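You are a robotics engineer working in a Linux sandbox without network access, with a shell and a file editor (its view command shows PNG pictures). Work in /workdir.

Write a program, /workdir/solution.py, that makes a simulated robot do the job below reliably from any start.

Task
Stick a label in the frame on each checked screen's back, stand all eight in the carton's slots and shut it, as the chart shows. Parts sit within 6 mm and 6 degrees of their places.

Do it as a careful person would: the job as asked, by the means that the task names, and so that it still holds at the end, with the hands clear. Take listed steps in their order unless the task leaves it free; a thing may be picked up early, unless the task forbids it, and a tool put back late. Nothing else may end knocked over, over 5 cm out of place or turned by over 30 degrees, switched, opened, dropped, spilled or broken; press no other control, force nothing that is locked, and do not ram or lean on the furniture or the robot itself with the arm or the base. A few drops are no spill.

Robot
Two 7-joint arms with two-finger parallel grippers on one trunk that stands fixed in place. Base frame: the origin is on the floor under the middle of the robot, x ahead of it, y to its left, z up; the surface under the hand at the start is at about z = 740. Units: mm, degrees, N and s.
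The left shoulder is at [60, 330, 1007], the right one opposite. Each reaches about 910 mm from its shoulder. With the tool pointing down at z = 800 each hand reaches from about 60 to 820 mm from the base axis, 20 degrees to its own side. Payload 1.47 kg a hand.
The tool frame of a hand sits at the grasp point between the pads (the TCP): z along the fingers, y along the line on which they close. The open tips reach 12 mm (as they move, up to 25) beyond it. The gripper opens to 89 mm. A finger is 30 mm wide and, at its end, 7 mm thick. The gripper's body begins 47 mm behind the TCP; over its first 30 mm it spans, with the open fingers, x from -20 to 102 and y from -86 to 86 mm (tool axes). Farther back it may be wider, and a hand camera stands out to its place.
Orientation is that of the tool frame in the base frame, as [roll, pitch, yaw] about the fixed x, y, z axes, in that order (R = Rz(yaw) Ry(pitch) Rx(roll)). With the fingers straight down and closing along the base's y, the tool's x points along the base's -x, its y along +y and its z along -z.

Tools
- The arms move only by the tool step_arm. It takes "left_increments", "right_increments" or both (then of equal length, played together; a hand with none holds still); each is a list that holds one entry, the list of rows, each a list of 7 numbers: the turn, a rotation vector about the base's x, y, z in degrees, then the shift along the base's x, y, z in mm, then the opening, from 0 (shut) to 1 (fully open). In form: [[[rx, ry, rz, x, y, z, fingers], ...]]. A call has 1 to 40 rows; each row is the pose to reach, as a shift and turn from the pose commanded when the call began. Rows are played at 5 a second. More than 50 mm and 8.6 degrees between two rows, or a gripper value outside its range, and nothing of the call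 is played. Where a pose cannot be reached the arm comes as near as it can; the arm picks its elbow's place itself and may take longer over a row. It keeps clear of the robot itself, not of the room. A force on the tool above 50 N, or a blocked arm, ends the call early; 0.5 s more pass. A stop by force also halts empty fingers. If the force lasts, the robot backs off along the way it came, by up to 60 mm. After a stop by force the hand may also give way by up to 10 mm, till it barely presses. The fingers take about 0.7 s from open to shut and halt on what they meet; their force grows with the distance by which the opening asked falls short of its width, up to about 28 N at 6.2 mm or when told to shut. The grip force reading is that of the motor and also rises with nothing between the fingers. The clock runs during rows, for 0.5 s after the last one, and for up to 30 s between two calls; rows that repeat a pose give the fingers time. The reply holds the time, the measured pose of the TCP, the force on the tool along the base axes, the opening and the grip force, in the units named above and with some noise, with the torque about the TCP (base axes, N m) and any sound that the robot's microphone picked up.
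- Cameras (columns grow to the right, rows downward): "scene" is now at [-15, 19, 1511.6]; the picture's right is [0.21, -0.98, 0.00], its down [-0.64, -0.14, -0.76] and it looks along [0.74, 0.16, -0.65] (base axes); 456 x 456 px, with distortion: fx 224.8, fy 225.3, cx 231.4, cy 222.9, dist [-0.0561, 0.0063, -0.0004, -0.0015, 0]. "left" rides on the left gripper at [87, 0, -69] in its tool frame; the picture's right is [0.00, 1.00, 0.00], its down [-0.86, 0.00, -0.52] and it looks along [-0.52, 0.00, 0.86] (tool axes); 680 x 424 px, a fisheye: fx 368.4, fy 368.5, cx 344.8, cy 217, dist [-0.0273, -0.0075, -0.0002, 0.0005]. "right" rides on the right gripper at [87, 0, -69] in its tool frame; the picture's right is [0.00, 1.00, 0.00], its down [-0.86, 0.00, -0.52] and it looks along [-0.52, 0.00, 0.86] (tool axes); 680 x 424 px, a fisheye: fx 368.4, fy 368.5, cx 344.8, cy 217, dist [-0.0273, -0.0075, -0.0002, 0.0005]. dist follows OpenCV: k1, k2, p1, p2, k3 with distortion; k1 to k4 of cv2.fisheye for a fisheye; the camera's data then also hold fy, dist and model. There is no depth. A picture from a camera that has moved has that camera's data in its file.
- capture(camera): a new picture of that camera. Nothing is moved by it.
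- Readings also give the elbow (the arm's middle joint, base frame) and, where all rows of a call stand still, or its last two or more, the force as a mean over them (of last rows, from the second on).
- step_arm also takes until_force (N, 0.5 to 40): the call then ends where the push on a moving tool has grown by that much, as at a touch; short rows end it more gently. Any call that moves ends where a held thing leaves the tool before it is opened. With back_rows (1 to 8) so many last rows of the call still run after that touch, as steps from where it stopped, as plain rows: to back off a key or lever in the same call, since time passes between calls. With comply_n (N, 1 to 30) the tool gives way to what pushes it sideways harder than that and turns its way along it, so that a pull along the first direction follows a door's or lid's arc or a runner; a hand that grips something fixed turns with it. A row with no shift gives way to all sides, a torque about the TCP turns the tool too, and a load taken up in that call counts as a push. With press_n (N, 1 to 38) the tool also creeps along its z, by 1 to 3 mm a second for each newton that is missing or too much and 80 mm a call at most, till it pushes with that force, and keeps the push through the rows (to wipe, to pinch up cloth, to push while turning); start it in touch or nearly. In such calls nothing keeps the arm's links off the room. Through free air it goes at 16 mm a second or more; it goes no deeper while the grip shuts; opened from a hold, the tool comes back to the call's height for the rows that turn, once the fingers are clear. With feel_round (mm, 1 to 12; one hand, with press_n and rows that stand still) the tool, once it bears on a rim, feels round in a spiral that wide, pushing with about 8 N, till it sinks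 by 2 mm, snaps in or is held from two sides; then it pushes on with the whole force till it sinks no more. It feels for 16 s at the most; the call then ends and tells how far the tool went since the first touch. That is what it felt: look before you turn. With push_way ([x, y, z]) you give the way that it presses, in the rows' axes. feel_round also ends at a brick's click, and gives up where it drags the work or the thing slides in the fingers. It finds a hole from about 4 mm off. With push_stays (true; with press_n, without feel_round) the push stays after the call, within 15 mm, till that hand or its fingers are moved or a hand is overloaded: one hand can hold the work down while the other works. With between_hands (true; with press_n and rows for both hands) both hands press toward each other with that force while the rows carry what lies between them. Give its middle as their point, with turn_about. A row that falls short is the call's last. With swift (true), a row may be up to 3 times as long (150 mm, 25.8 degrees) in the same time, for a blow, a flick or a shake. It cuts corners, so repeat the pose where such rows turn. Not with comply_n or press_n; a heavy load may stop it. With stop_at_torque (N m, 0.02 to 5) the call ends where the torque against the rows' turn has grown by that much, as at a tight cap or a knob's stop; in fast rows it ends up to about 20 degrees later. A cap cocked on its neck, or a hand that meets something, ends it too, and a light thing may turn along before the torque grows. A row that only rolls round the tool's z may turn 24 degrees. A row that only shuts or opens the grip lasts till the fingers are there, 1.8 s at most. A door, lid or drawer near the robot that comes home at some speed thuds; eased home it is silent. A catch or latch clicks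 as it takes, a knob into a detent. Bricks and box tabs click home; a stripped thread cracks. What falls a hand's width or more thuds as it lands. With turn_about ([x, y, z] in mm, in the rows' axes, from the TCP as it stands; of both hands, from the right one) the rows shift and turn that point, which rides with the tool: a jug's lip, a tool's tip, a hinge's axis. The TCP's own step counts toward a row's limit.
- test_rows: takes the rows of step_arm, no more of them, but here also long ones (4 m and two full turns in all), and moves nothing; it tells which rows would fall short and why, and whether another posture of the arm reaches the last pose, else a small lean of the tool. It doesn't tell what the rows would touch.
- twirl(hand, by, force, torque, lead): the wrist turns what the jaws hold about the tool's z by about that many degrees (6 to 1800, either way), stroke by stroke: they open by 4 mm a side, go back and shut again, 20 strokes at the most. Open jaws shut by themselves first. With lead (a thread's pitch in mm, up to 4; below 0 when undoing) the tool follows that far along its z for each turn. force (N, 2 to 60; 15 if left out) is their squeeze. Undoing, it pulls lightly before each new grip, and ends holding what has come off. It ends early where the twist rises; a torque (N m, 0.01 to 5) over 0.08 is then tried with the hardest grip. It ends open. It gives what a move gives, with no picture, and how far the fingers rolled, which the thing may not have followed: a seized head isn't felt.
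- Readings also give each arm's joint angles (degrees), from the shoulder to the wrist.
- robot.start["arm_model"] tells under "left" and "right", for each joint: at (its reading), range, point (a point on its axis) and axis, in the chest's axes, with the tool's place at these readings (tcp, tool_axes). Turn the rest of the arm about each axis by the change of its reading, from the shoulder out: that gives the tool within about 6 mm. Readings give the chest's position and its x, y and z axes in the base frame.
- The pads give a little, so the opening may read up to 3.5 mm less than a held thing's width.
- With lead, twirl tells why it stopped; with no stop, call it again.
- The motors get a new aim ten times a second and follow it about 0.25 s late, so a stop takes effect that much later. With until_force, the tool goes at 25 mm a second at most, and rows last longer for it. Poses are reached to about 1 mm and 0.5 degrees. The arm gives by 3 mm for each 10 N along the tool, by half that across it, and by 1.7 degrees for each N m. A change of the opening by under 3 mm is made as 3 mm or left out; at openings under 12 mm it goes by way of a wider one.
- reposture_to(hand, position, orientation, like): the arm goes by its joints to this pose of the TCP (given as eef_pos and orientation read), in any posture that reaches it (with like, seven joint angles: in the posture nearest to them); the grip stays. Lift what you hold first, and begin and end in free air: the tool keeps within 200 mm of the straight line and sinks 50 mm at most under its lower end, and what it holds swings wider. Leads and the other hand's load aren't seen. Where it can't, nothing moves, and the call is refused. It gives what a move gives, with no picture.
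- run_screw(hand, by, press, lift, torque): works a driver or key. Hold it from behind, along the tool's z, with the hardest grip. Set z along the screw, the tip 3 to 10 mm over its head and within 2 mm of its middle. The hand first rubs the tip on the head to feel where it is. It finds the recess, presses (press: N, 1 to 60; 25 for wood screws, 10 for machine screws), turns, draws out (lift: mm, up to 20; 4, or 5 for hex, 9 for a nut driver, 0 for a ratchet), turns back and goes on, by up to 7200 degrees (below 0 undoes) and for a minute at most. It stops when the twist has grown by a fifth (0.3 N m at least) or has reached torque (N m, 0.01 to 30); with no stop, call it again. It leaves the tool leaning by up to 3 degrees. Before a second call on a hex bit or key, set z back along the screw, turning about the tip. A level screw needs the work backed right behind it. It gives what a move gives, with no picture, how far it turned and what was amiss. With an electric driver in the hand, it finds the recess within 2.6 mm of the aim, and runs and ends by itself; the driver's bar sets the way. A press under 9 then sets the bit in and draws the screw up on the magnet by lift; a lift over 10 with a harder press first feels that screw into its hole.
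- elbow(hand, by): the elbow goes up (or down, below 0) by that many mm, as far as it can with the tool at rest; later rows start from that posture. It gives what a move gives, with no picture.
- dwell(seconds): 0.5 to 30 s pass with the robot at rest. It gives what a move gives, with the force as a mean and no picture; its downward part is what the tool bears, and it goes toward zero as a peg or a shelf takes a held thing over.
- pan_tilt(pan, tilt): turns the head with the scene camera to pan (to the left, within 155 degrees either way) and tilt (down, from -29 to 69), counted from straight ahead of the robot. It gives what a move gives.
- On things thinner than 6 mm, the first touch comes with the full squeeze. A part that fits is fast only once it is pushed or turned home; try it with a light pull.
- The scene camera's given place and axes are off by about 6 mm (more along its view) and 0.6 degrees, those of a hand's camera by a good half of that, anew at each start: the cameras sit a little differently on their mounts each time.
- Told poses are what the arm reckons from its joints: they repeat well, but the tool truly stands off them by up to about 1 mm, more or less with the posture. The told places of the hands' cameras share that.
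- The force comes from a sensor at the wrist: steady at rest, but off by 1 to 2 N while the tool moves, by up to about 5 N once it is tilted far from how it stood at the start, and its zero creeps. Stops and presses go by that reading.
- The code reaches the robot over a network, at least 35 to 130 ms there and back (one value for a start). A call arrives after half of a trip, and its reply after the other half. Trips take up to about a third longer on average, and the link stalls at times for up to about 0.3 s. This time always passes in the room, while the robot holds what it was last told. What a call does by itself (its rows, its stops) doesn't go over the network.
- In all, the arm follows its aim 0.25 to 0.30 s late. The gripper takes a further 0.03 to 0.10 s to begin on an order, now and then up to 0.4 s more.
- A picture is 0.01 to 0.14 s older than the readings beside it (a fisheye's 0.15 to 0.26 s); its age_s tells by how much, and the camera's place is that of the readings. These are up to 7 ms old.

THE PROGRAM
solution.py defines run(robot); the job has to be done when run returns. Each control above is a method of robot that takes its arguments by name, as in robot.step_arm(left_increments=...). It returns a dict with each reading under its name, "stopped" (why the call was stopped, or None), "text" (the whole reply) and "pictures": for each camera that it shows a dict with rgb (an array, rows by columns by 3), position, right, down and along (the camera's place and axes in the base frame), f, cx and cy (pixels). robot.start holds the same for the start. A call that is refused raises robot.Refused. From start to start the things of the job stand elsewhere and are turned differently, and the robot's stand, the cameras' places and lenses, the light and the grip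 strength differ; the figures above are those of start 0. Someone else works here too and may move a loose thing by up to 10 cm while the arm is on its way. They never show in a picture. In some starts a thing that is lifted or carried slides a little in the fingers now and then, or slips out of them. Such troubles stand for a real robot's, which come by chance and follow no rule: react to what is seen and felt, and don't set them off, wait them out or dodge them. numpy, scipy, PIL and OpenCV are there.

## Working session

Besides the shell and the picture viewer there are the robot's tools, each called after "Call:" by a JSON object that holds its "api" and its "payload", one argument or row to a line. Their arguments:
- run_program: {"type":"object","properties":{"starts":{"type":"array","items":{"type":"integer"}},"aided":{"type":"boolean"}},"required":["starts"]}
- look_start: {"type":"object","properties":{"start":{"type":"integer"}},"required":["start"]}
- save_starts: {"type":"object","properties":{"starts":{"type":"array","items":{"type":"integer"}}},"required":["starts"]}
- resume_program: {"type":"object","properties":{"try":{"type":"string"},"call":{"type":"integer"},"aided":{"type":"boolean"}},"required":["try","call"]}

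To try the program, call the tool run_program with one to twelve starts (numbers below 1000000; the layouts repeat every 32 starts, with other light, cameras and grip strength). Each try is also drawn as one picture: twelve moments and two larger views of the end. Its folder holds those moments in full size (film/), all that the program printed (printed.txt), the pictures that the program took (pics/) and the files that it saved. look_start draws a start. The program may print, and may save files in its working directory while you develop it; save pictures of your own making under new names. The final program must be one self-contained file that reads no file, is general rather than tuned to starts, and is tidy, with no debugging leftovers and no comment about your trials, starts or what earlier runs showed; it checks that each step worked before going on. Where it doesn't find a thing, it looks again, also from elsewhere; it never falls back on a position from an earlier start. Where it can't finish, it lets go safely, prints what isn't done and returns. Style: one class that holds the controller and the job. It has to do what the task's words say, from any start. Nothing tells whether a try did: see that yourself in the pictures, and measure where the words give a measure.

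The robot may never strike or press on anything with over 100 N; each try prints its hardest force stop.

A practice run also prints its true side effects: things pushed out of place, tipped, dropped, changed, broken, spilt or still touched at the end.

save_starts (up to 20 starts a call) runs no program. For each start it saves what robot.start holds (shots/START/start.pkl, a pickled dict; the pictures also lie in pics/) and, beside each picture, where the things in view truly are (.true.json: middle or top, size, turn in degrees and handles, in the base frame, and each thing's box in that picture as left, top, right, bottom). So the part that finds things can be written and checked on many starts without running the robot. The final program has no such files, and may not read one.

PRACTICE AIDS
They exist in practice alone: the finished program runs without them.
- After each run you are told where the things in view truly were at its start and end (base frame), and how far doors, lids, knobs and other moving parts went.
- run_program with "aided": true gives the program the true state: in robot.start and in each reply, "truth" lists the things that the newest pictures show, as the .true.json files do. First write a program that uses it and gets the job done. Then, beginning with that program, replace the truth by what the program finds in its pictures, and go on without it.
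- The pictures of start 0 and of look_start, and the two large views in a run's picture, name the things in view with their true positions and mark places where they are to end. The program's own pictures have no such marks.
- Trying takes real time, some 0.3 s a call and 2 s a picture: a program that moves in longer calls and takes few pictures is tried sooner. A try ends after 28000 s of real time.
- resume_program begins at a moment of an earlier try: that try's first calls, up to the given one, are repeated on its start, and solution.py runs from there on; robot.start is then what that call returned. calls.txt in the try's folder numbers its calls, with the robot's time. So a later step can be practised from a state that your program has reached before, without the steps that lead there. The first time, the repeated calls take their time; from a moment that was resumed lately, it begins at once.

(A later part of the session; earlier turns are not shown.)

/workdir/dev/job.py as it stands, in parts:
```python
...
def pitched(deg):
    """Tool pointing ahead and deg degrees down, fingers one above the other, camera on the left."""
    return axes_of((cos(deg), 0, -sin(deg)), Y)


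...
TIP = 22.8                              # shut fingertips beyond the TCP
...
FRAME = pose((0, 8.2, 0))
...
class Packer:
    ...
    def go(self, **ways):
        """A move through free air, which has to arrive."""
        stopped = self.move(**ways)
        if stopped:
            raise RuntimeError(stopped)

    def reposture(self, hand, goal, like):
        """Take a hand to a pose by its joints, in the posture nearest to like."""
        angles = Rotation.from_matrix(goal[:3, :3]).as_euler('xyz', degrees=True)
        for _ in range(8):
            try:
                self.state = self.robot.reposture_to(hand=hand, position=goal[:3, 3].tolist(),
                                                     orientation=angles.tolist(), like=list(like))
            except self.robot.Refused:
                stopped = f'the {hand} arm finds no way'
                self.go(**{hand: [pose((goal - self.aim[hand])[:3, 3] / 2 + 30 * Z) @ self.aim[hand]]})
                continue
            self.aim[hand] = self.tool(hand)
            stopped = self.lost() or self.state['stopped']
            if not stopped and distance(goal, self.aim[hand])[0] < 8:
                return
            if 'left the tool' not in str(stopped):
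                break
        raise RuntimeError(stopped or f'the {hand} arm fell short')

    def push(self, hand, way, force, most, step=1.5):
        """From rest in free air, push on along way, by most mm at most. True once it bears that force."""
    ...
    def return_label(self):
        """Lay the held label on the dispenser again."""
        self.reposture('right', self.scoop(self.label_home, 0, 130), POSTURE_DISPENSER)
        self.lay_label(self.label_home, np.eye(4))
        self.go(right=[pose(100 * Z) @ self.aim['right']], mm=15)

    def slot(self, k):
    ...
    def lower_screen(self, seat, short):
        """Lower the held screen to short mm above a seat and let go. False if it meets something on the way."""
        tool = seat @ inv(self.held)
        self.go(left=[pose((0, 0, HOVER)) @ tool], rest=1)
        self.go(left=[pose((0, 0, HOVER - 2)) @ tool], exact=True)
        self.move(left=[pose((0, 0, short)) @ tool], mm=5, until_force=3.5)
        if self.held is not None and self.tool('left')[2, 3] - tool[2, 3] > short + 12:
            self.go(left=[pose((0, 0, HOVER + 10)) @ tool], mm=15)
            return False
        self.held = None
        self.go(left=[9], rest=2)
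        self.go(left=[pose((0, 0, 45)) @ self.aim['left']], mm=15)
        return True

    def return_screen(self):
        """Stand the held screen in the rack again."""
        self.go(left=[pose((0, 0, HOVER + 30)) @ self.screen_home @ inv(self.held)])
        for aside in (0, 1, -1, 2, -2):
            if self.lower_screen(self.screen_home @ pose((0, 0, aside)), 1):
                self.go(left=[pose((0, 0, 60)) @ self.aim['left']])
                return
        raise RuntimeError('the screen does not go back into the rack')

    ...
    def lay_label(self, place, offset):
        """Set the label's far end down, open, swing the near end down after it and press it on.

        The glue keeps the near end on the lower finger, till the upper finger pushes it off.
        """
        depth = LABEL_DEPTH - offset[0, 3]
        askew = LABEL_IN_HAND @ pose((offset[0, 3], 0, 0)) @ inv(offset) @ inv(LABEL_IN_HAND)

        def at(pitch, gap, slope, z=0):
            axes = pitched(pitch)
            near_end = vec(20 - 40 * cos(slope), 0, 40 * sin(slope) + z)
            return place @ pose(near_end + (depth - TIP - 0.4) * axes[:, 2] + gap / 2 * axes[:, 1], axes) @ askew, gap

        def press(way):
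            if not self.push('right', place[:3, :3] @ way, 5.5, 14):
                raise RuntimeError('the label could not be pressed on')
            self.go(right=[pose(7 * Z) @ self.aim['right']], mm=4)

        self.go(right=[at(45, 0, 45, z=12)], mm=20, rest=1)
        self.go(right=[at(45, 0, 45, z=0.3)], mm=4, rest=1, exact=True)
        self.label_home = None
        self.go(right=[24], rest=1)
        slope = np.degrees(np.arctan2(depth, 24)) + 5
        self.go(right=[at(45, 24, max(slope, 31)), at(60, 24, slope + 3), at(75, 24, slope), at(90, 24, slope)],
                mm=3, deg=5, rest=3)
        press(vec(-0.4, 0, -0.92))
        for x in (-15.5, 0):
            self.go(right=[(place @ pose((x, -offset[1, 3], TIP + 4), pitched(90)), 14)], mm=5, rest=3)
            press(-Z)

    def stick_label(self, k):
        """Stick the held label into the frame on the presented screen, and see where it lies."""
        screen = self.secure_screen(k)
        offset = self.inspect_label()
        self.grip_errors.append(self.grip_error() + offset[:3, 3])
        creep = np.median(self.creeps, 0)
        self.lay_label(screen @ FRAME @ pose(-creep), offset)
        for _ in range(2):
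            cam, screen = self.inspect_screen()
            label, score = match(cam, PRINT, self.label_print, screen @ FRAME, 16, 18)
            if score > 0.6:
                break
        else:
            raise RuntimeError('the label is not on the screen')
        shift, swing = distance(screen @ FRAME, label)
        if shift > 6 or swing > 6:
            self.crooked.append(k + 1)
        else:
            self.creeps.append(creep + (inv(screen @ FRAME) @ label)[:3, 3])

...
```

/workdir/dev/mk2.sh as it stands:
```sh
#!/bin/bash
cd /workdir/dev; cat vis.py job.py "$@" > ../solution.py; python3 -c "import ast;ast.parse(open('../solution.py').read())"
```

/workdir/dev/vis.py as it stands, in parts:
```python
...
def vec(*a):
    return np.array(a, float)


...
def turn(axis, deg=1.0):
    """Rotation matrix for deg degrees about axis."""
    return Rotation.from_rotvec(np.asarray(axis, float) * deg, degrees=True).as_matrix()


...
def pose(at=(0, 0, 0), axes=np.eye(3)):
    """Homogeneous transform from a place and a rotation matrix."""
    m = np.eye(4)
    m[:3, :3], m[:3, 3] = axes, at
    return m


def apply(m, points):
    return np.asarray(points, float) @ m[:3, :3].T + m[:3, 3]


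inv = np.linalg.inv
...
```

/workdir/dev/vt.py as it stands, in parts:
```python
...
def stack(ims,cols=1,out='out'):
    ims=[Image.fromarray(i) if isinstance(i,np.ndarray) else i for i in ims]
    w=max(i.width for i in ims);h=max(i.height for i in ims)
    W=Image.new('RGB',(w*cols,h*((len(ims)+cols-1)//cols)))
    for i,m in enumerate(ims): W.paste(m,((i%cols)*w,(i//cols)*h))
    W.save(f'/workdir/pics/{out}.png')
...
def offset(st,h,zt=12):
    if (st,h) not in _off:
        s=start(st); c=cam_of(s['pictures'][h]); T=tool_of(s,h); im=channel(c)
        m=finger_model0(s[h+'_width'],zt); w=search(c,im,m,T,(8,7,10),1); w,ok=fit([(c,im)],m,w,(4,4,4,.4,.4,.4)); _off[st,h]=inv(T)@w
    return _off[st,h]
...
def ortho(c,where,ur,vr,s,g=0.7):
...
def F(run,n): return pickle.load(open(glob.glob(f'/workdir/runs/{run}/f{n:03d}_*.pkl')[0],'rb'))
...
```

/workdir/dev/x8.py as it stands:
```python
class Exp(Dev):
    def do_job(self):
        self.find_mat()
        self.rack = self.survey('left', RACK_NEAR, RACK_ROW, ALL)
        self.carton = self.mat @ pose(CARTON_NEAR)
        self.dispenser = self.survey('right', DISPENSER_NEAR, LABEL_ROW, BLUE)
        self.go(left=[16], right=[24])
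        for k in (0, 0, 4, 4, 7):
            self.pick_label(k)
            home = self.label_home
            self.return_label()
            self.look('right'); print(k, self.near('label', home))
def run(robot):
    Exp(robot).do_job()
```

Call:
{"api": "run_program", "payload": {
  "starts": [4],
  "aided": true
}}

```text
start 4: the program crashed; ended at 74 s after 57 calls; force stops 0; side effects: none; picture: runs/032_start4/film.png
truly, at the start (base frame, mm): checked screen middle [405.0, 230.0, 783.0], turned 0.0 degrees; stock label middle [487.0, -228.0, 815.0], turned -90.0 degrees; checked screen middle [435.0, 230.0, 783.0], turned 0.0 degrees; stock label middle [487.0, -260.0, 815.0], turned -90.0 degrees; checked screen middle [465.0, 230.0, 783.0], turned 0.0 degrees; stock label middle [487.0, -292.0, 815.0], turned -90.0 degrees; checked screen middle [495.0, 230.0, 783.0], turned 0.0 degrees; stock label middle [487.0, -324.0, 815.0], turned -90.0 degrees; checked screen middle [525.0, 230.0, 783.0], turned 0.0 degrees; stock label middle [487.0, -356.0, 815.0], turned -90.0 degrees; checked screen middle [555.0, 230.0, 783.0], turned 0.0 degrees; stock label middle [487.0, -388.0, 815.0], turned -90.0 degrees; checked screen middle [585.0, 230.0, 783.0], turned 0.0 degrees; stock label middle [487.0, -420.0, 815.0], turned -90.0 degrees; checked screen middle [615.0, 230.0, 783.0], turned 0.0 degrees; stock label middle [487.0, -452.0, 815.0], turned -90.0 degrees
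truly, at the end (base frame, mm): checked screen middle [405.0, 230.0, 783.0], turned 0.0 degrees; stock label middle [487.0, -228.0, 815.0], turned -90.0 degrees; checked screen middle [435.0, 230.0, 783.0], turned 0.0 degrees; stock label middle [487.0, -260.0, 815.0], turned -90.0 degrees; checked screen middle [465.0, 230.0, 783.0], turned 0.0 degrees; stock label middle [487.0, -292.0, 815.0], turned -90.0 degrees; checked screen middle [495.0, 230.0, 783.0], turned 0.0 degrees; stock label middle [487.0, -324.0, 815.0], turned -90.0 degrees; checked screen middle [525.0, 230.0, 783.0], turned 0.0 degrees; stock label middle [487.0, -356.0, 815.0], turned -90.0 degrees; checked screen middle [555.0, 230.0, 783.0], turned 0.0 degrees; stock label middle [487.0, -388.0, 815.0], turned -90.0 degrees; checked screen middle [585.0, 230.0, 783.0], turned 0.0 degrees; stock label middle [487.0, -420.0, 815.0], turned -90.0 degrees; checked screen middle [615.0, 230.0, 783.0], turned 0.0 degrees; stock label middle [458.0, -432.0, 740.0], turned -129.0 degrees
0 ([-1.5, 31.2, -0.5], -90.0, 0)
Traceback (most recent call last):
  File "solution.py", line 1011, in run
    Exp(robot).do_job()
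    ~~~~~~~~~~~~~~~~~^^
  File "solution.py", line 1006, in do_job
    self.pick_label(k)
    ~~~~~~~~~~~~~~~^^^
  File "solution.py", line 977, in pick_label
    s.save(f'cycle{k}'); super().pick_label(k)
                         ~~~~~~~~~~~~~~~~~~^^^
  File "solution.py", line 546, in pick_label
    raise RuntimeError('a label could not be taken')
RuntimeError: a label could not be taken
```

```bash
cd /workdir/runs/032_start4; cut -c1-190 log.txt | tail -62 | awk 'NR<=50'; ls film pics
```

```text
t=1.8 survey left [404.7, 175.3, 1023.0] err [0 -0.3 0 0 0 0] F [-0.12  0.33 -0.02] w 88.7 q [49, -21, -21, 127, -8, 73, -149]
  fit 2 other [401 173.9 1030.9 -0.2 -180 -0.2] share 0.98
  fit 3 MAT [408.8 -50 740 0 0 -0.2] share 1.00
  fit 4 RACK_ROW [509.8 228.5 783 0 0 -0.1] share 0.82
t=3.5 survey right [372.1, -279.9, 1055.2] err [0.8 -0.1 0.3 0 0 0.2] F [-0.08 -0.12 -0.44] w 88.7 q [71, -48, -41, 130, -29, 90, -139]
  fit 5 other [369.6 -282.1 1058.1 0.5 180 -0.1] share 0.99
  fit 6 MAT [409.5 -50.9 740 0 0 0] share 1.00
  fit 7 LABEL_ROW [486 -339.9 815.5 0 0 0.1] share 1.00
t=5.2  left [404.9, 174.8, 1022.9] err [-0.2 -0.8 0.1 -0.1 0 0] F [ 0.05  0.08 -0.07] w 15.6 q [49, -21, -21, 127, -8, 73, -149]
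t=5.2  right [372.2, -279.8, 1055.3] err [0.7 0 0.2 0 0 0.2] F [-0.19 -0.03 -0.04] w 23.6 q [71, -48, -41, 130, -29, 90, -139]
STATE cycle0 t=5.2
t=7.6 pick_label/pick_label repost right err [0.4 -0.6 -0.2 0.2 0.2 0.1] [47, -76, -75, 156, -95, 44, -54]
t=9.0 pick_label/pick_label right [453.7, -451.6, 876.0] err [0.4 0.6 -0.1 -0.2 -0.2 -0.3] F [-0.13 -0.07 -0.5 ] w 23.6 q [46, -77, -90, 159, -113, 39, -50]
  fit 8 LABEL [488.5 -451.2 815.5 0 0 0.1] share 0.96
t=11.1 pick_label/pick_label right [456.2, -452.1, 833.8] err [-0.9 0.5 0.5 -0.1 -0.2 -0.4] F [-0.3  0.2 -0.1] w 23.6 q [50, -79, -99, 157, -125, 38, -46]
t=13.8 pick_label/pick_label right [468.6, -450.8, 855.3] err [0.4 -0.1 -0.4 -0.2 -0.2 0.3] F [-0.4  0.1 -0.3] w 23.6 q [51, -79, -94, 156, -120, 40, -46]
t=15.2 pick_label/pick_label right [468.6, -450.8, 855.3] err [0.4 -0.1 -0.4 -0.2 -0.2 0.3] F [-0.28  0.06 -0.38] w 0.4 q [51, -79, -94, 156, -120, 40, -46]
t=17.1 pick_label/pick_label right [468.1, -450.1, 945.5] err [1.1 -0.3 -0.3 -0.1 -0.2 0.3] F [-0.2  0.1 -0.2] w 0.4 q [48, -76, -75, 156, -96, 44, -53]
t=18.0 return_label repost right err [-0.3 0.1 0.5 -0.1 0.2 0] [47, -73, -75, 156, -94, 40, -54]
t=19.6 return_label/lay_label right [468.3, -450.2, 867.7] err [1 0 -0.5 -0.1 0.2 0] F [-0.3  0.2  0. ] w 0.4 q [51, -74, -92, 156, -116, 37, -45]
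t=21.2 return_label/lay_label right [468.7, -451.7, 855.8] err [-0.5 0.1 -0.1 0.1 -0.4 -0.2] F [-0.2  0.1  0. ] w 0.4 q [52, -74, -94, 156, -119, 37, -44]
t=22.3 return_label/lay_label right [468.7, -451.8, 855.8] err [-0.6 0.1 -0.1 0.1 -0.4 -0.2] F [-0.18  0.15  0.  ] w 23.9 q [52, -74, -94, 156, -119, 37, -44]
t=25.7 return_label/lay_label right [483.0, -451.5, 846.2] err [-0.3 -0.1 -0.1 0.2 -0.3 0] F [-0.36  0.   -0.09] w 23.9 q [84, -58, -88, 128, -63, 73, -62]
t=27.1 return_label/lay_label/press/push right [482.8, -451.4, 845.2] err [-0.2 0.3 -0.5 0.2 -0.3 0] F [-0.28 -0.1   0.06] w 23.9 q [84, -58, -88, 128, -63, 73, -62]
t=28.5 return_label/lay_label/press/push right [481.8, -452.4, 843.8] err [-1.2 -0.1 -0.4 0.1 -0.3 0] F [-0.16  0.12  1.32] w 23.9 q [84, -58, -88, 128, -64, 72, -62]
t=29.9 return_label/lay_label/press/push right [481.2, -452.5, 842.9] err [-1.3 -0.2 -0.8 0 -0.3 0] F [-0.03  0.1   2.2 ] w 23.9 q [84, -58, -88, 128, -64, 72, -62]
t=31.2 return_label/lay_label/press/push right [481.6, -452.5, 842.2] err [-1.3 0.6 -1.1 0 -0.3 0] F [-0.24  0.09  3.31] w 24.3 q [84, -58, -89, 128, -64, 72, -62]
t=32.6 return_label/lay_label/press/push right [481.0, -451.9, 841.4] err [-0.7 0.3 -1 0 -0.2 0] F [-0.13  0.01  3.42] w 24.9 q [84, -58, -89, 128, -64, 72, -62]
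t=34.0 return_label/lay_label/press/push right [481.0, -451.9, 841.4] err [-0.7 0.6 -1.7 0 -0.2 0] F [-0.17  0.03  3.22] w 24.9 q [84, -58, -89, 128, -64, 72, -62]
t=35.4 return_label/lay_label/press/push right [480.5, -451.5, 841.0] err [-0.3 0.5 -2 -0.1 -0.2 0] F [-0.21  0.04  3.72] w 24.9 q [84, -58, -89, 128, -64, 72, -62]
t=36.8 return_label/lay_label/press/push right [480.5, -451.8, 840.3] err [-0.6 0.7 -1.9 -0.1 -0.2 -0.1] F [-0.18  0.1   4.13] w 24.9 q [83, -58, -89, 128, -64, 72, -62]
t=38.2 return_label/lay_label/press/push right [480.2, -451.4, 840.2] err [-0.2 0.6 -2.3 -0.2 -0.3 0] F [-0.03  0.04  4.37] w 24.9 q [83, -58, -89, 129, -64, 72, -62]
t=39.6 return_label/lay_label/press/push right [480.0, -451.7, 839.8] err [-0.5 0.6 -2.3 -0.3 -0.2 -0.1] F [0.21 0.42 5.46] w 24.9 q [83, -58, -89, 129, -64, 72, -62]
t=40.6 return_label/lay_label/press right [479.0, -452.4, 844.0] err [-1.2 -0.4 0.5 0.1 -0.3 0] F [-0.1  0.   0. ] w 23.9 q [83, -58, -88, 128, -63, 72, -62]
t=42.1 return_label/lay_label right [472.9, -451.6, 842.0] err [-0.4 -0.1 0.3 0.2 -0.3 0] F [-0.13  0.26 -0.01] w 14.1 q [82, -58, -88, 130, -64, 72, -62]
t=43.5 return_label/lay_label/press/push right [473.0, -451.7, 840.8] err [-0.5 0 0 0.2 -0.3 0] F [-0.09  0.09 -0.1 ] w 14.1 q [82, -58, -88, 130, -64, 72, -62]
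t=44.9 return_label/lay_label/press/push right [473.2, -452.1, 839.5] err [-0.9 0.2 -0.2 0.2 -0.3 0] F [-0.05  0.1   0.01] w 14.1 q [82, -58, -88, 130, -64, 72, -62]
t=46.3 return_label/lay_label/press/push right [473.1, -451.9, 837.5] err [-0.7 0.1 0.3 0.2 -0.3 0] F [0.02 0.08 0.02] w 14.1 q [82, -58, -89, 130, -64, 72, -62]
t=47.7 return_label/lay_label/press/push right [473.3, -452.0, 836.3] err [-0.8 0.3 0 0.2 -0.3 0] F [-0.03  0.03 -0.02] w 14.1 q [82, -58, -89, 130, -64, 71, -62]
t=49.1 return_label/lay_label/press/push right [473.1, -452.2, 834.3] err [-1 0.1 0.5 0.2 -0.3 0] F [-0.2   0.12 -0.07] w 14.1 q [82, -58, -89, 130, -64, 71, -62]
t=50.4 return_label/lay_label/press/push right [473.2, -452.1, 833.4] err [-0.9 0.2 -0.1 0.2 -0.3 0] F [-0.3   0.09  0.01] w 14.1 q [82, -58, -89, 130, -64, 71, -62]
t=51.8 return_label/lay_label/press/push right [473.4, -452.0, 832.0] err [-0.8 0.4 -0.2 0.1 -0.3 0] F [-0.31 -0.88  1.78] w 14.1 q [82, -58, -89, 130, -65, 71, -62]
t=53.2 return_label/lay_label/press/push right [473.5, -452.0, 832.0] err [-0.8 0.5 -1.4 0 -0.3 0] F [-1.12 -0.97  4.78] w 13.7 q [82, -58, -89, 130, -65, 71, -62]
t=54.2 return_label/lay_label/press right [473.1, -451.9, 837.6] err [-0.7 0.1 0 0.1 -0.3 0] F [-0.1  0.  -0.2] w 14.1 q [82, -58, -89, 130, -64, 71, -62]
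t=56.2 return_label/lay_label right [488.2, -452.1, 841.8] err [-0.9 -0.3 0.5 0.2 -0.3 0] F [-0.17  0.15 -0.11] w 14.1 q [85, -58, -90, 127, -63, 72, -62]
t=57.6 return_label/lay_label/press/push right [488.1, -451.8, 841.0] err [-0.6 -0.4 -0.2 0.2 -0.3 0] F [-0.17  0.09 -0.04] w 14.1 q [85, -58, -90, 127, -63, 72, -62]
t=59.0 return_label/lay_label/press/push right [488.4, -452.3, 840.0] err [-1.1 -0.1 -0.7 0.1 -0.3 0] F [-0.8  -0.74  2.6 ] w 14.1 q [85, -58, -90, 127, -64, 72, -62]
t=60.3 return_label/lay_label/press/push right [488.7, -452.3, 839.9] err [-1.1 0.2 -1.5 0 -0.2 0] F [-1.04 -0.58  4.08] w 13.7 q [85, -58, -90, 127, -64, 72, -62]
t=61.8 return_label/lay_label/press/push right [488.7, -452.3, 839.9] err [-1.1 0.2 -2 0 -0.2 0] F [-1.04 -0.59  4.08] w 13.7 q [85, -58, -90, 127, -64, 72, -62]
t=63.1 return_label/lay_label/press/push right [489.4, -452.2, 839.6] err [-1 0.9 -2.2 -0.1 -0.2 0] F [-0.72 -0.64  5.4 ] w 14.1 q [85, -58, -90, 127, -64, 72, -62]
film:
00_0s.png
01_0s.png
02_11s.png
03_17s.png
04_22s.png
05_34s.png
06_40s.png
07_50s.png
08_56s.png
09_62s.png
10_73s.png
11_74s.png

pics:
000_left.json
000_left.png
000_right.json
000_right.png
000_scene.json
000_scene.png
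001_scene.json
001_scene.png
003_left.json
003_left.png
005_right.json
005_right.png
010_right.json
010_right.png
059_right.json
059_right.png
063_right.json
063_right.png
065_right.json
065_right.png
067_right.json
067_right.png
070_right.json
070_right.png
```

```bash
cd /workdir/dev; python3 - <<'E'
s=open('job.py').read()
def rep(a,b):
    global s
    assert s.count(a)==1,(a,s.count(a)); s=s.replace(a,b)
rep('''        def press(way):
            if not self.push('right', place[:3, :3] @ way, 5.5, 14):
                raise RuntimeError('the label could not be pressed on')
            self.go(right=[pose(7 * Z) @ self.aim['right']], mm=4)

''','')
rep('''        press(vec(-0.4, 0, -0.92))
        for x in (-15.5, 0):
            self.go(right=[(place @ pose((x, -offset[1, 3], TIP + 4), pitched(90)), 14)], mm=5, rest=3)
            press(-Z)
''','''        self.press_label(place[:3, :3] @ vec(-0.4, 0, -0.92))

    def press_label(self, way):
        if not self.push('right', way, 5.5, 14):
            raise RuntimeError('the label could not be pressed on')
        self.go(right=[pose(7 * Z) @ self.aim['right']], mm=4)
''')
rep('''        self.lay_label(screen @ FRAME @ pose(-creep), offset)
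''','''        place = screen @ FRAME @ pose(-creep)
        self.lay_label(place, offset)
        for x in (-15.5, 0):
            self.go(right=[(place @ pose((x, -offset[1, 3], TIP + 4), pitched(90)), 14)], mm=5, rest=3)
            self.press_label(-Z)
''')
open('job.py','w').write(s)
E
./mk2.sh dbg.py x8.py
```

```text
(no output)
```

Call:
{"api": "run_program", "payload": {
  "starts": [4],
  "aided": true
}}

```text
start 4: the program crashed; ended at 53 s after 42 calls; force stops 0; side effects: lcd label is still touched; picture: runs/033_start4/film.png
truly, at the start (base frame, mm): checked screen middle [405.0, 230.0, 783.0], turned 0.0 degrees; stock label middle [487.0, -228.0, 815.0], turned -90.0 degrees; checked screen middle [435.0, 230.0, 783.0], turned 0.0 degrees; stock label middle [487.0, -260.0, 815.0], turned -90.0 degrees; checked screen middle [465.0, 230.0, 783.0], turned 0.0 degrees; stock label middle [487.0, -292.0, 815.0], turned -90.0 degrees; checked screen middle [495.0, 230.0, 783.0], turned 0.0 degrees; stock label middle [487.0, -324.0, 815.0], turned -90.0 degrees; checked screen middle [525.0, 230.0, 783.0], turned 0.0 degrees; stock label middle [487.0, -356.0, 815.0], turned -90.0 degrees; checked screen middle [555.0, 230.0, 783.0], turned 0.0 degrees; stock label middle [487.0, -388.0, 815.0], turned -90.0 degrees; checked screen middle [585.0, 230.0, 783.0], turned 0.0 degrees; stock label middle [487.0, -420.0, 815.0], turned -90.0 degrees; checked screen middle [615.0, 230.0, 783.0], turned 0.0 degrees; stock label middle [487.0, -452.0, 815.0], turned -90.0 degrees
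truly, at the end (base frame, mm): checked screen middle [405.0, 230.0, 783.0], turned 0.0 degrees; stock label middle [487.0, -228.0, 815.0], turned -90.0 degrees; checked screen middle [435.0, 230.0, 783.0], turned 0.0 degrees; stock label middle [487.0, -260.0, 815.0], turned -90.0 degrees; checked screen middle [465.0, 230.0, 783.0], turned 0.0 degrees; stock label middle [487.0, -292.0, 815.0], turned -90.0 degrees; checked screen middle [495.0, 230.0, 783.0], turned 0.0 degrees; stock label middle [487.0, -324.0, 815.0], turned -90.0 degrees; checked screen middle [525.0, 230.0, 783.0], turned 0.0 degrees; stock label middle [487.0, -356.0, 815.0], turned -90.0 degrees; checked screen middle [555.0, 230.0, 783.0], turned 0.0 degrees; stock label middle [487.0, -388.0, 815.0], turned -90.0 degrees; checked screen middle [585.0, 230.0, 783.0], turned 0.0 degrees; stock label middle [487.0, -420.0, 815.0], turned -90.0 degrees; checked screen middle [615.0, 230.0, 783.0], turned 0.0 degrees; stock label middle [474.0, -453.0, 911.0], turned -92.0 degrees
0 ([-2.2, 31.2, -0.5], -90.0, 0)
Traceback (most recent call last):
  File "solution.py", line 1012, in run
    Exp(robot).do_job()
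    ~~~~~~~~~~~~~~~~~^^
  File "solution.py", line 1007, in do_job
    self.pick_label(k)
    ~~~~~~~~~~~~~~~^^^
  File "solution.py", line 978, in pick_label
    s.save(f'cycle{k}'); super().pick_label(k)
                         ~~~~~~~~~~~~~~~~~~^^^
  File "solution.py", line 546, in pick_label
    raise RuntimeError('a label could not be taken')
RuntimeError: a label could not be taken
```

```bash
cd /workdir/dev; python3 - <<'E'
s=open('job.py').read()
def rep(a,b):
    global s
    assert s.count(a)==1,(a,s.count(a)); s=s.replace(a,b)
rep('''            raise RuntimeError('the label could not be pressed on')
        self.go(right=[pose(7 * Z) @ self.aim['right']], mm=4)
''','''            raise RuntimeError('the label could not be pressed on')
''')
rep('''        for x in (-15.5, 0):
            self.go(right=[(place @ pose((x, -offset[1, 3], TIP + 4), pitched(90)), 14)], mm=5, rest=3)
            self.press_label(-Z)
''','''        self.raise_hand('right', 7, mm=4)
        for x in (-15.5, 0):
            self.go(right=[(place @ pose((x, -offset[1, 3], TIP + 4), pitched(90)), 14)], mm=5, rest=3)
            self.press_label(-Z)
            self.raise_hand('right', 7, mm=4)
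''')
rep('''        """Lay the held label on the dispenser again."""''','''        """Lay the held label on the dispenser again, and rock over the upper finger to free the lower."""''')
rep('''        self.go(right=[pose(100 * Z) @ self.aim['right']], mm=15)
''','''        pivot = pose((0, 19, TIP))
        self.go(right=[self.aim['right'] @ pivot @ pose(axes=turn(X, 15)) @ inv(pivot)], deg=3)
        self.raise_hand('right', 100)
''')
rep('''    def reposture(self,''','''    def raise_hand(self, hand, by, mm=15):
        self.go(**{hand: [pose(by * Z) @ self.aim[hand]]}, mm=mm)

    def reposture(self,''')
rep("self.go(left=[pose((0, 0, 45)) @ self.aim['left']], mm=15)","self.raise_hand('left', 45)")
rep("self.go(left=[pose((0, 0, 60)) @ self.aim['left']])","self.raise_hand('left', 60)")
open('job.py','w').write(s)
E
python3 - <<'E'
import sys; sys.path.insert(0,'/workdir/dev')
from vt import *
T=pose((0,0,TIP),pitched(90)); pv=pose((0,19,TIP)); U=T@pv@pose(axes=turn(X,15))@inv(pv)
print(apply(U,[(0,-12,TIP),(0,12,TIP)]))
E
./mk2.sh dbg.py x8.py
```

```text
[[-10.94370061   0.           8.0233904 ]
 [ 12.23851922   0.           1.81173332]]
```

Call:
{"api": "run_program", "payload": {
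  "starts": [4],
  "aided": true
}}

```text
start 4: the program crashed; ended at 51 s after 40 calls; force stops 0; side effects: none; picture: runs/034_start4/film.png
truly, at the start (base frame, mm): checked screen middle [405.0, 230.0, 783.0], turned 0.0 degrees; stock label middle [487.0, -228.0, 815.0], turned -90.0 degrees; checked screen middle [435.0, 230.0, 783.0], turned 0.0 degrees; stock label middle [487.0, -260.0, 815.0], turned -90.0 degrees; checked screen middle [465.0, 230.0, 783.0], turned 0.0 degrees; stock label middle [487.0, -292.0, 815.0], turned -90.0 degrees; checked screen middle [495.0, 230.0, 783.0], turned 0.0 degrees; stock label middle [487.0, -324.0, 815.0], turned -90.0 degrees; checked screen middle [525.0, 230.0, 783.0], turned 0.0 degrees; stock label middle [487.0, -356.0, 815.0], turned -90.0 degrees; checked screen middle [555.0, 230.0, 783.0], turned 0.0 degrees; stock label middle [487.0, -388.0, 815.0], turned -90.0 degrees; checked screen middle [585.0, 230.0, 783.0], turned 0.0 degrees; stock label middle [487.0, -420.0, 815.0], turned -90.0 degrees; checked screen middle [615.0, 230.0, 783.0], turned 0.0 degrees; stock label middle [487.0, -452.0, 815.0], turned -90.0 degrees
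truly, at the end (base frame, mm): checked screen middle [405.0, 230.0, 783.0], turned 0.0 degrees; stock label middle [487.0, -228.0, 815.0], turned -90.0 degrees; checked screen middle [435.0, 230.0, 783.0], turned 0.0 degrees; stock label middle [487.0, -260.0, 815.0], turned -90.0 degrees; checked screen middle [465.0, 230.0, 783.0], turned 0.0 degrees; stock label middle [487.0, -292.0, 815.0], turned -90.0 degrees; checked screen middle [495.0, 230.0, 783.0], turned 0.0 degrees; stock label middle [487.0, -324.0, 815.0], turned -90.0 degrees; checked screen middle [525.0, 230.0, 783.0], turned 0.0 degrees; stock label middle [487.0, -356.0, 815.0], turned -90.0 degrees; checked screen middle [555.0, 230.0, 783.0], turned 0.0 degrees; stock label middle [487.0, -388.0, 815.0], turned -90.0 degrees; checked screen middle [585.0, 230.0, 783.0], turned 0.0 degrees; stock label middle [487.0, -420.0, 815.0], turned -90.0 degrees; checked screen middle [615.0, 230.0, 783.0], turned 0.0 degrees; stock label middle [482.0, -451.0, 740.0], turned -90.0 degrees
0 ([-2.4, 31.2, -0.5], -90.0, 0)
Traceback (most recent call last):
  File "solution.py", line 1018, in run
    Exp(robot).do_job()
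    ~~~~~~~~~~~~~~~~~^^
  File "solution.py", line 1013, in do_job
    self.pick_label(k)
    ~~~~~~~~~~~~~~~^^^
  File "solution.py", line 984, in pick_label
    s.save(f'cycle{k}'); super().pick_label(k)
                         ~~~~~~~~~~~~~~~~~~^^^
  File "solution.py", line 549, in pick_label
    raise RuntimeError('a label could not be taken')
RuntimeError: a label could not be taken
```

```bash
cd /workdir/dev; cat > k8.py <<'E'
from vt import *
d=F('034_start4',7); c=d['cam']; w=d['pose']
a=ortho(c,w,(-60,90),(-150,20),3.5)
d=F('034_start4',8); b=Image.fromarray(d['cam']['rgb'])
stack([a,b],2)
E
python3 k8.py
```

```text
(no output)
```

View /workdir/pics/out.png

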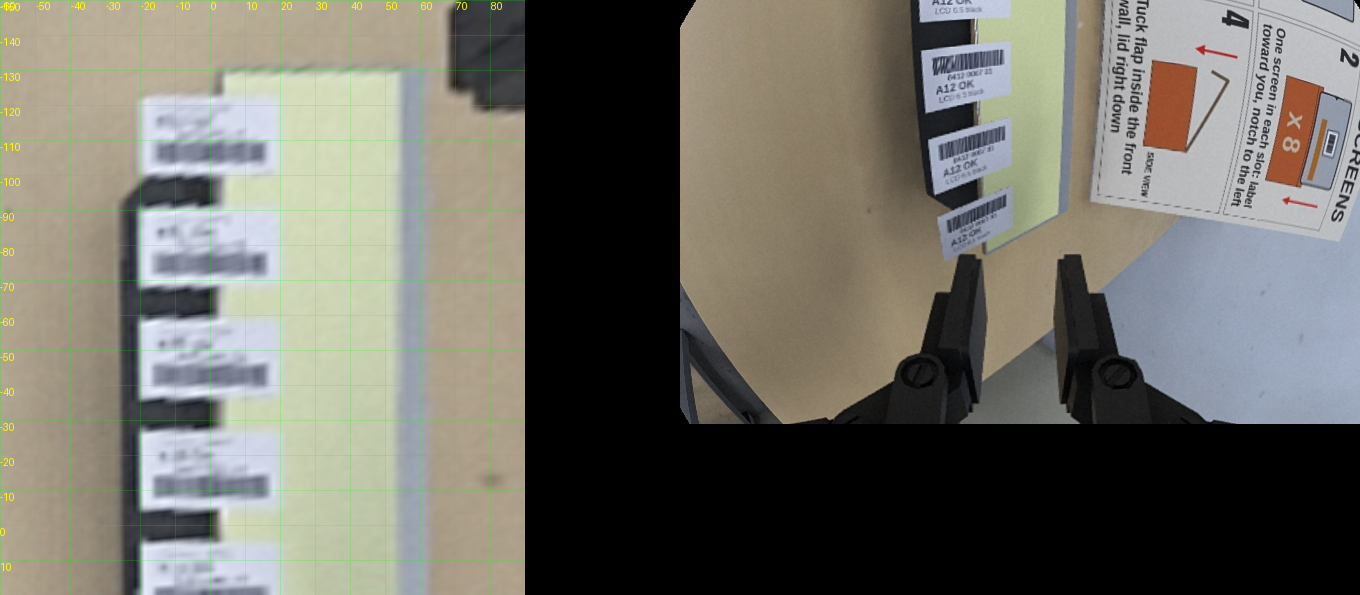

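```bash
cd /workdir/dev; python3 - <<'E'
s=open('job.py').read()
def rep(a,b):
    global s
    assert s.count(a)==1,(a,s.count(a)); s=s.replace(a,b)
rep('''        """Lay the held label on the dispenser again, and rock over the upper finger to free the lower."""''','''        """Lay the held label well onto the dispenser, and rock over the upper finger to free the lower."""''')
rep("self.lay_label(self.label_home, np.eye(4))","self.lay_label(self.label_home @ pose(14 * X), np.eye(4))")
open('job.py','w').write(s)
E
sed -i 's/for k in (0, 0, 4, 4, 7):/for k in (0, 4, 7):/' x8.py; ./mk2.sh dbg.py x8.py
```

```text
(no output)
```

Call:
{"api": "run_program", "payload": {
  "starts": [4],
  "aided": true
}}

```text
start 4: the program ran to its end; ended at 121 s after 82 calls; force stops 0; side effects: none; picture: runs/035_start4/film.png
truly, at the start (base frame, mm): checked screen middle [405.0, 230.0, 783.0], turned 0.0 degrees; stock label middle [487.0, -228.0, 815.0], turned -90.0 degrees; checked screen middle [435.0, 230.0, 783.0], turned 0.0 degrees; stock label middle [487.0, -260.0, 815.0], turned -90.0 degrees; checked screen middle [465.0, 230.0, 783.0], turned 0.0 degrees; stock label middle [487.0, -292.0, 815.0], turned -90.0 degrees; checked screen middle [495.0, 230.0, 783.0], turned 0.0 degrees; stock label middle [487.0, -324.0, 815.0], turned -90.0 degrees; checked screen middle [525.0, 230.0, 783.0], turned 0.0 degrees; stock label middle [487.0, -356.0, 815.0], turned -90.0 degrees; checked screen middle [555.0, 230.0, 783.0], turned 0.0 degrees; stock label middle [487.0, -388.0, 815.0], turned -90.0 degrees; checked screen middle [585.0, 230.0, 783.0], turned 0.0 degrees; stock label middle [487.0, -420.0, 815.0], turned -90.0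 degrees; checked screen middle [615.0, 230.0, 783.0], turned 0.0 degrees; stock label middle [487.0, -452.0, 815.0], turned -90.0 degrees
truly, at the end (base frame, mm): checked screen middle [405.0, 230.0, 783.0], turned 0.0 degrees; stock label middle [501.0, -227.0, 815.0], turned -90.0 degrees; checked screen middle [435.0, 230.0, 783.0], turned 0.0 degrees; stock label middle [487.0, -260.0, 815.0], turned -90.0 degrees; checked screen middle [465.0, 230.0, 783.0], turned 0.0 degrees; stock label middle [487.0, -292.0, 815.0], turned -90.0 degrees; checked screen middle [495.0, 230.0, 783.0], turned 0.0 degrees; stock label middle [500.0, -323.0, 815.0], turned -90.0 degrees; checked screen middle [525.0, 230.0, 783.0], turned 0.0 degrees; stock label middle [487.0, -356.0, 815.0], turned -90.0 degrees; checked screen middle [555.0, 230.0, 783.0], turned 0.0 degrees; stock label middle [487.0, -388.0, 815.0], turned -90.0 degrees; checked screen middle [585.0, 230.0, 783.0], turned 0.0 degrees; stock label middle [487.0, -420.0, 815.0], turned -90.0 degrees; checked screen middle [615.0, 230.0, 783.0], turned 0.0 degrees; stock label middle [506.0, -452.0, 815.0], turned -94.0 degrees
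0 ([16.8, -0.5, -0.5], -94.0, 0)
!! t=76 k=0 return_label/lay_label/press_label/push stopped in row 2 (right hand): the held thing left the tool; the commanded  [] w 15.6 26.4 at [[493.8, -323.2, 839.8]]
4 ([10.9, 0.5, -0.5], -90.0, 0)
!! t=118 k=0 return_label stopped in row 2 (right hand): the held thing left the tool; the commanded  [] w 15.6 24.3 at [[493.9, -226.7, 840.6]]
7 ([11.9, 0.8, -0.5], -90.0, 0)
```

```bash
cd /workdir/dev; ./mk2.sh dbg.py; cp job.py job_v2.py
```

```text
(no output)
```

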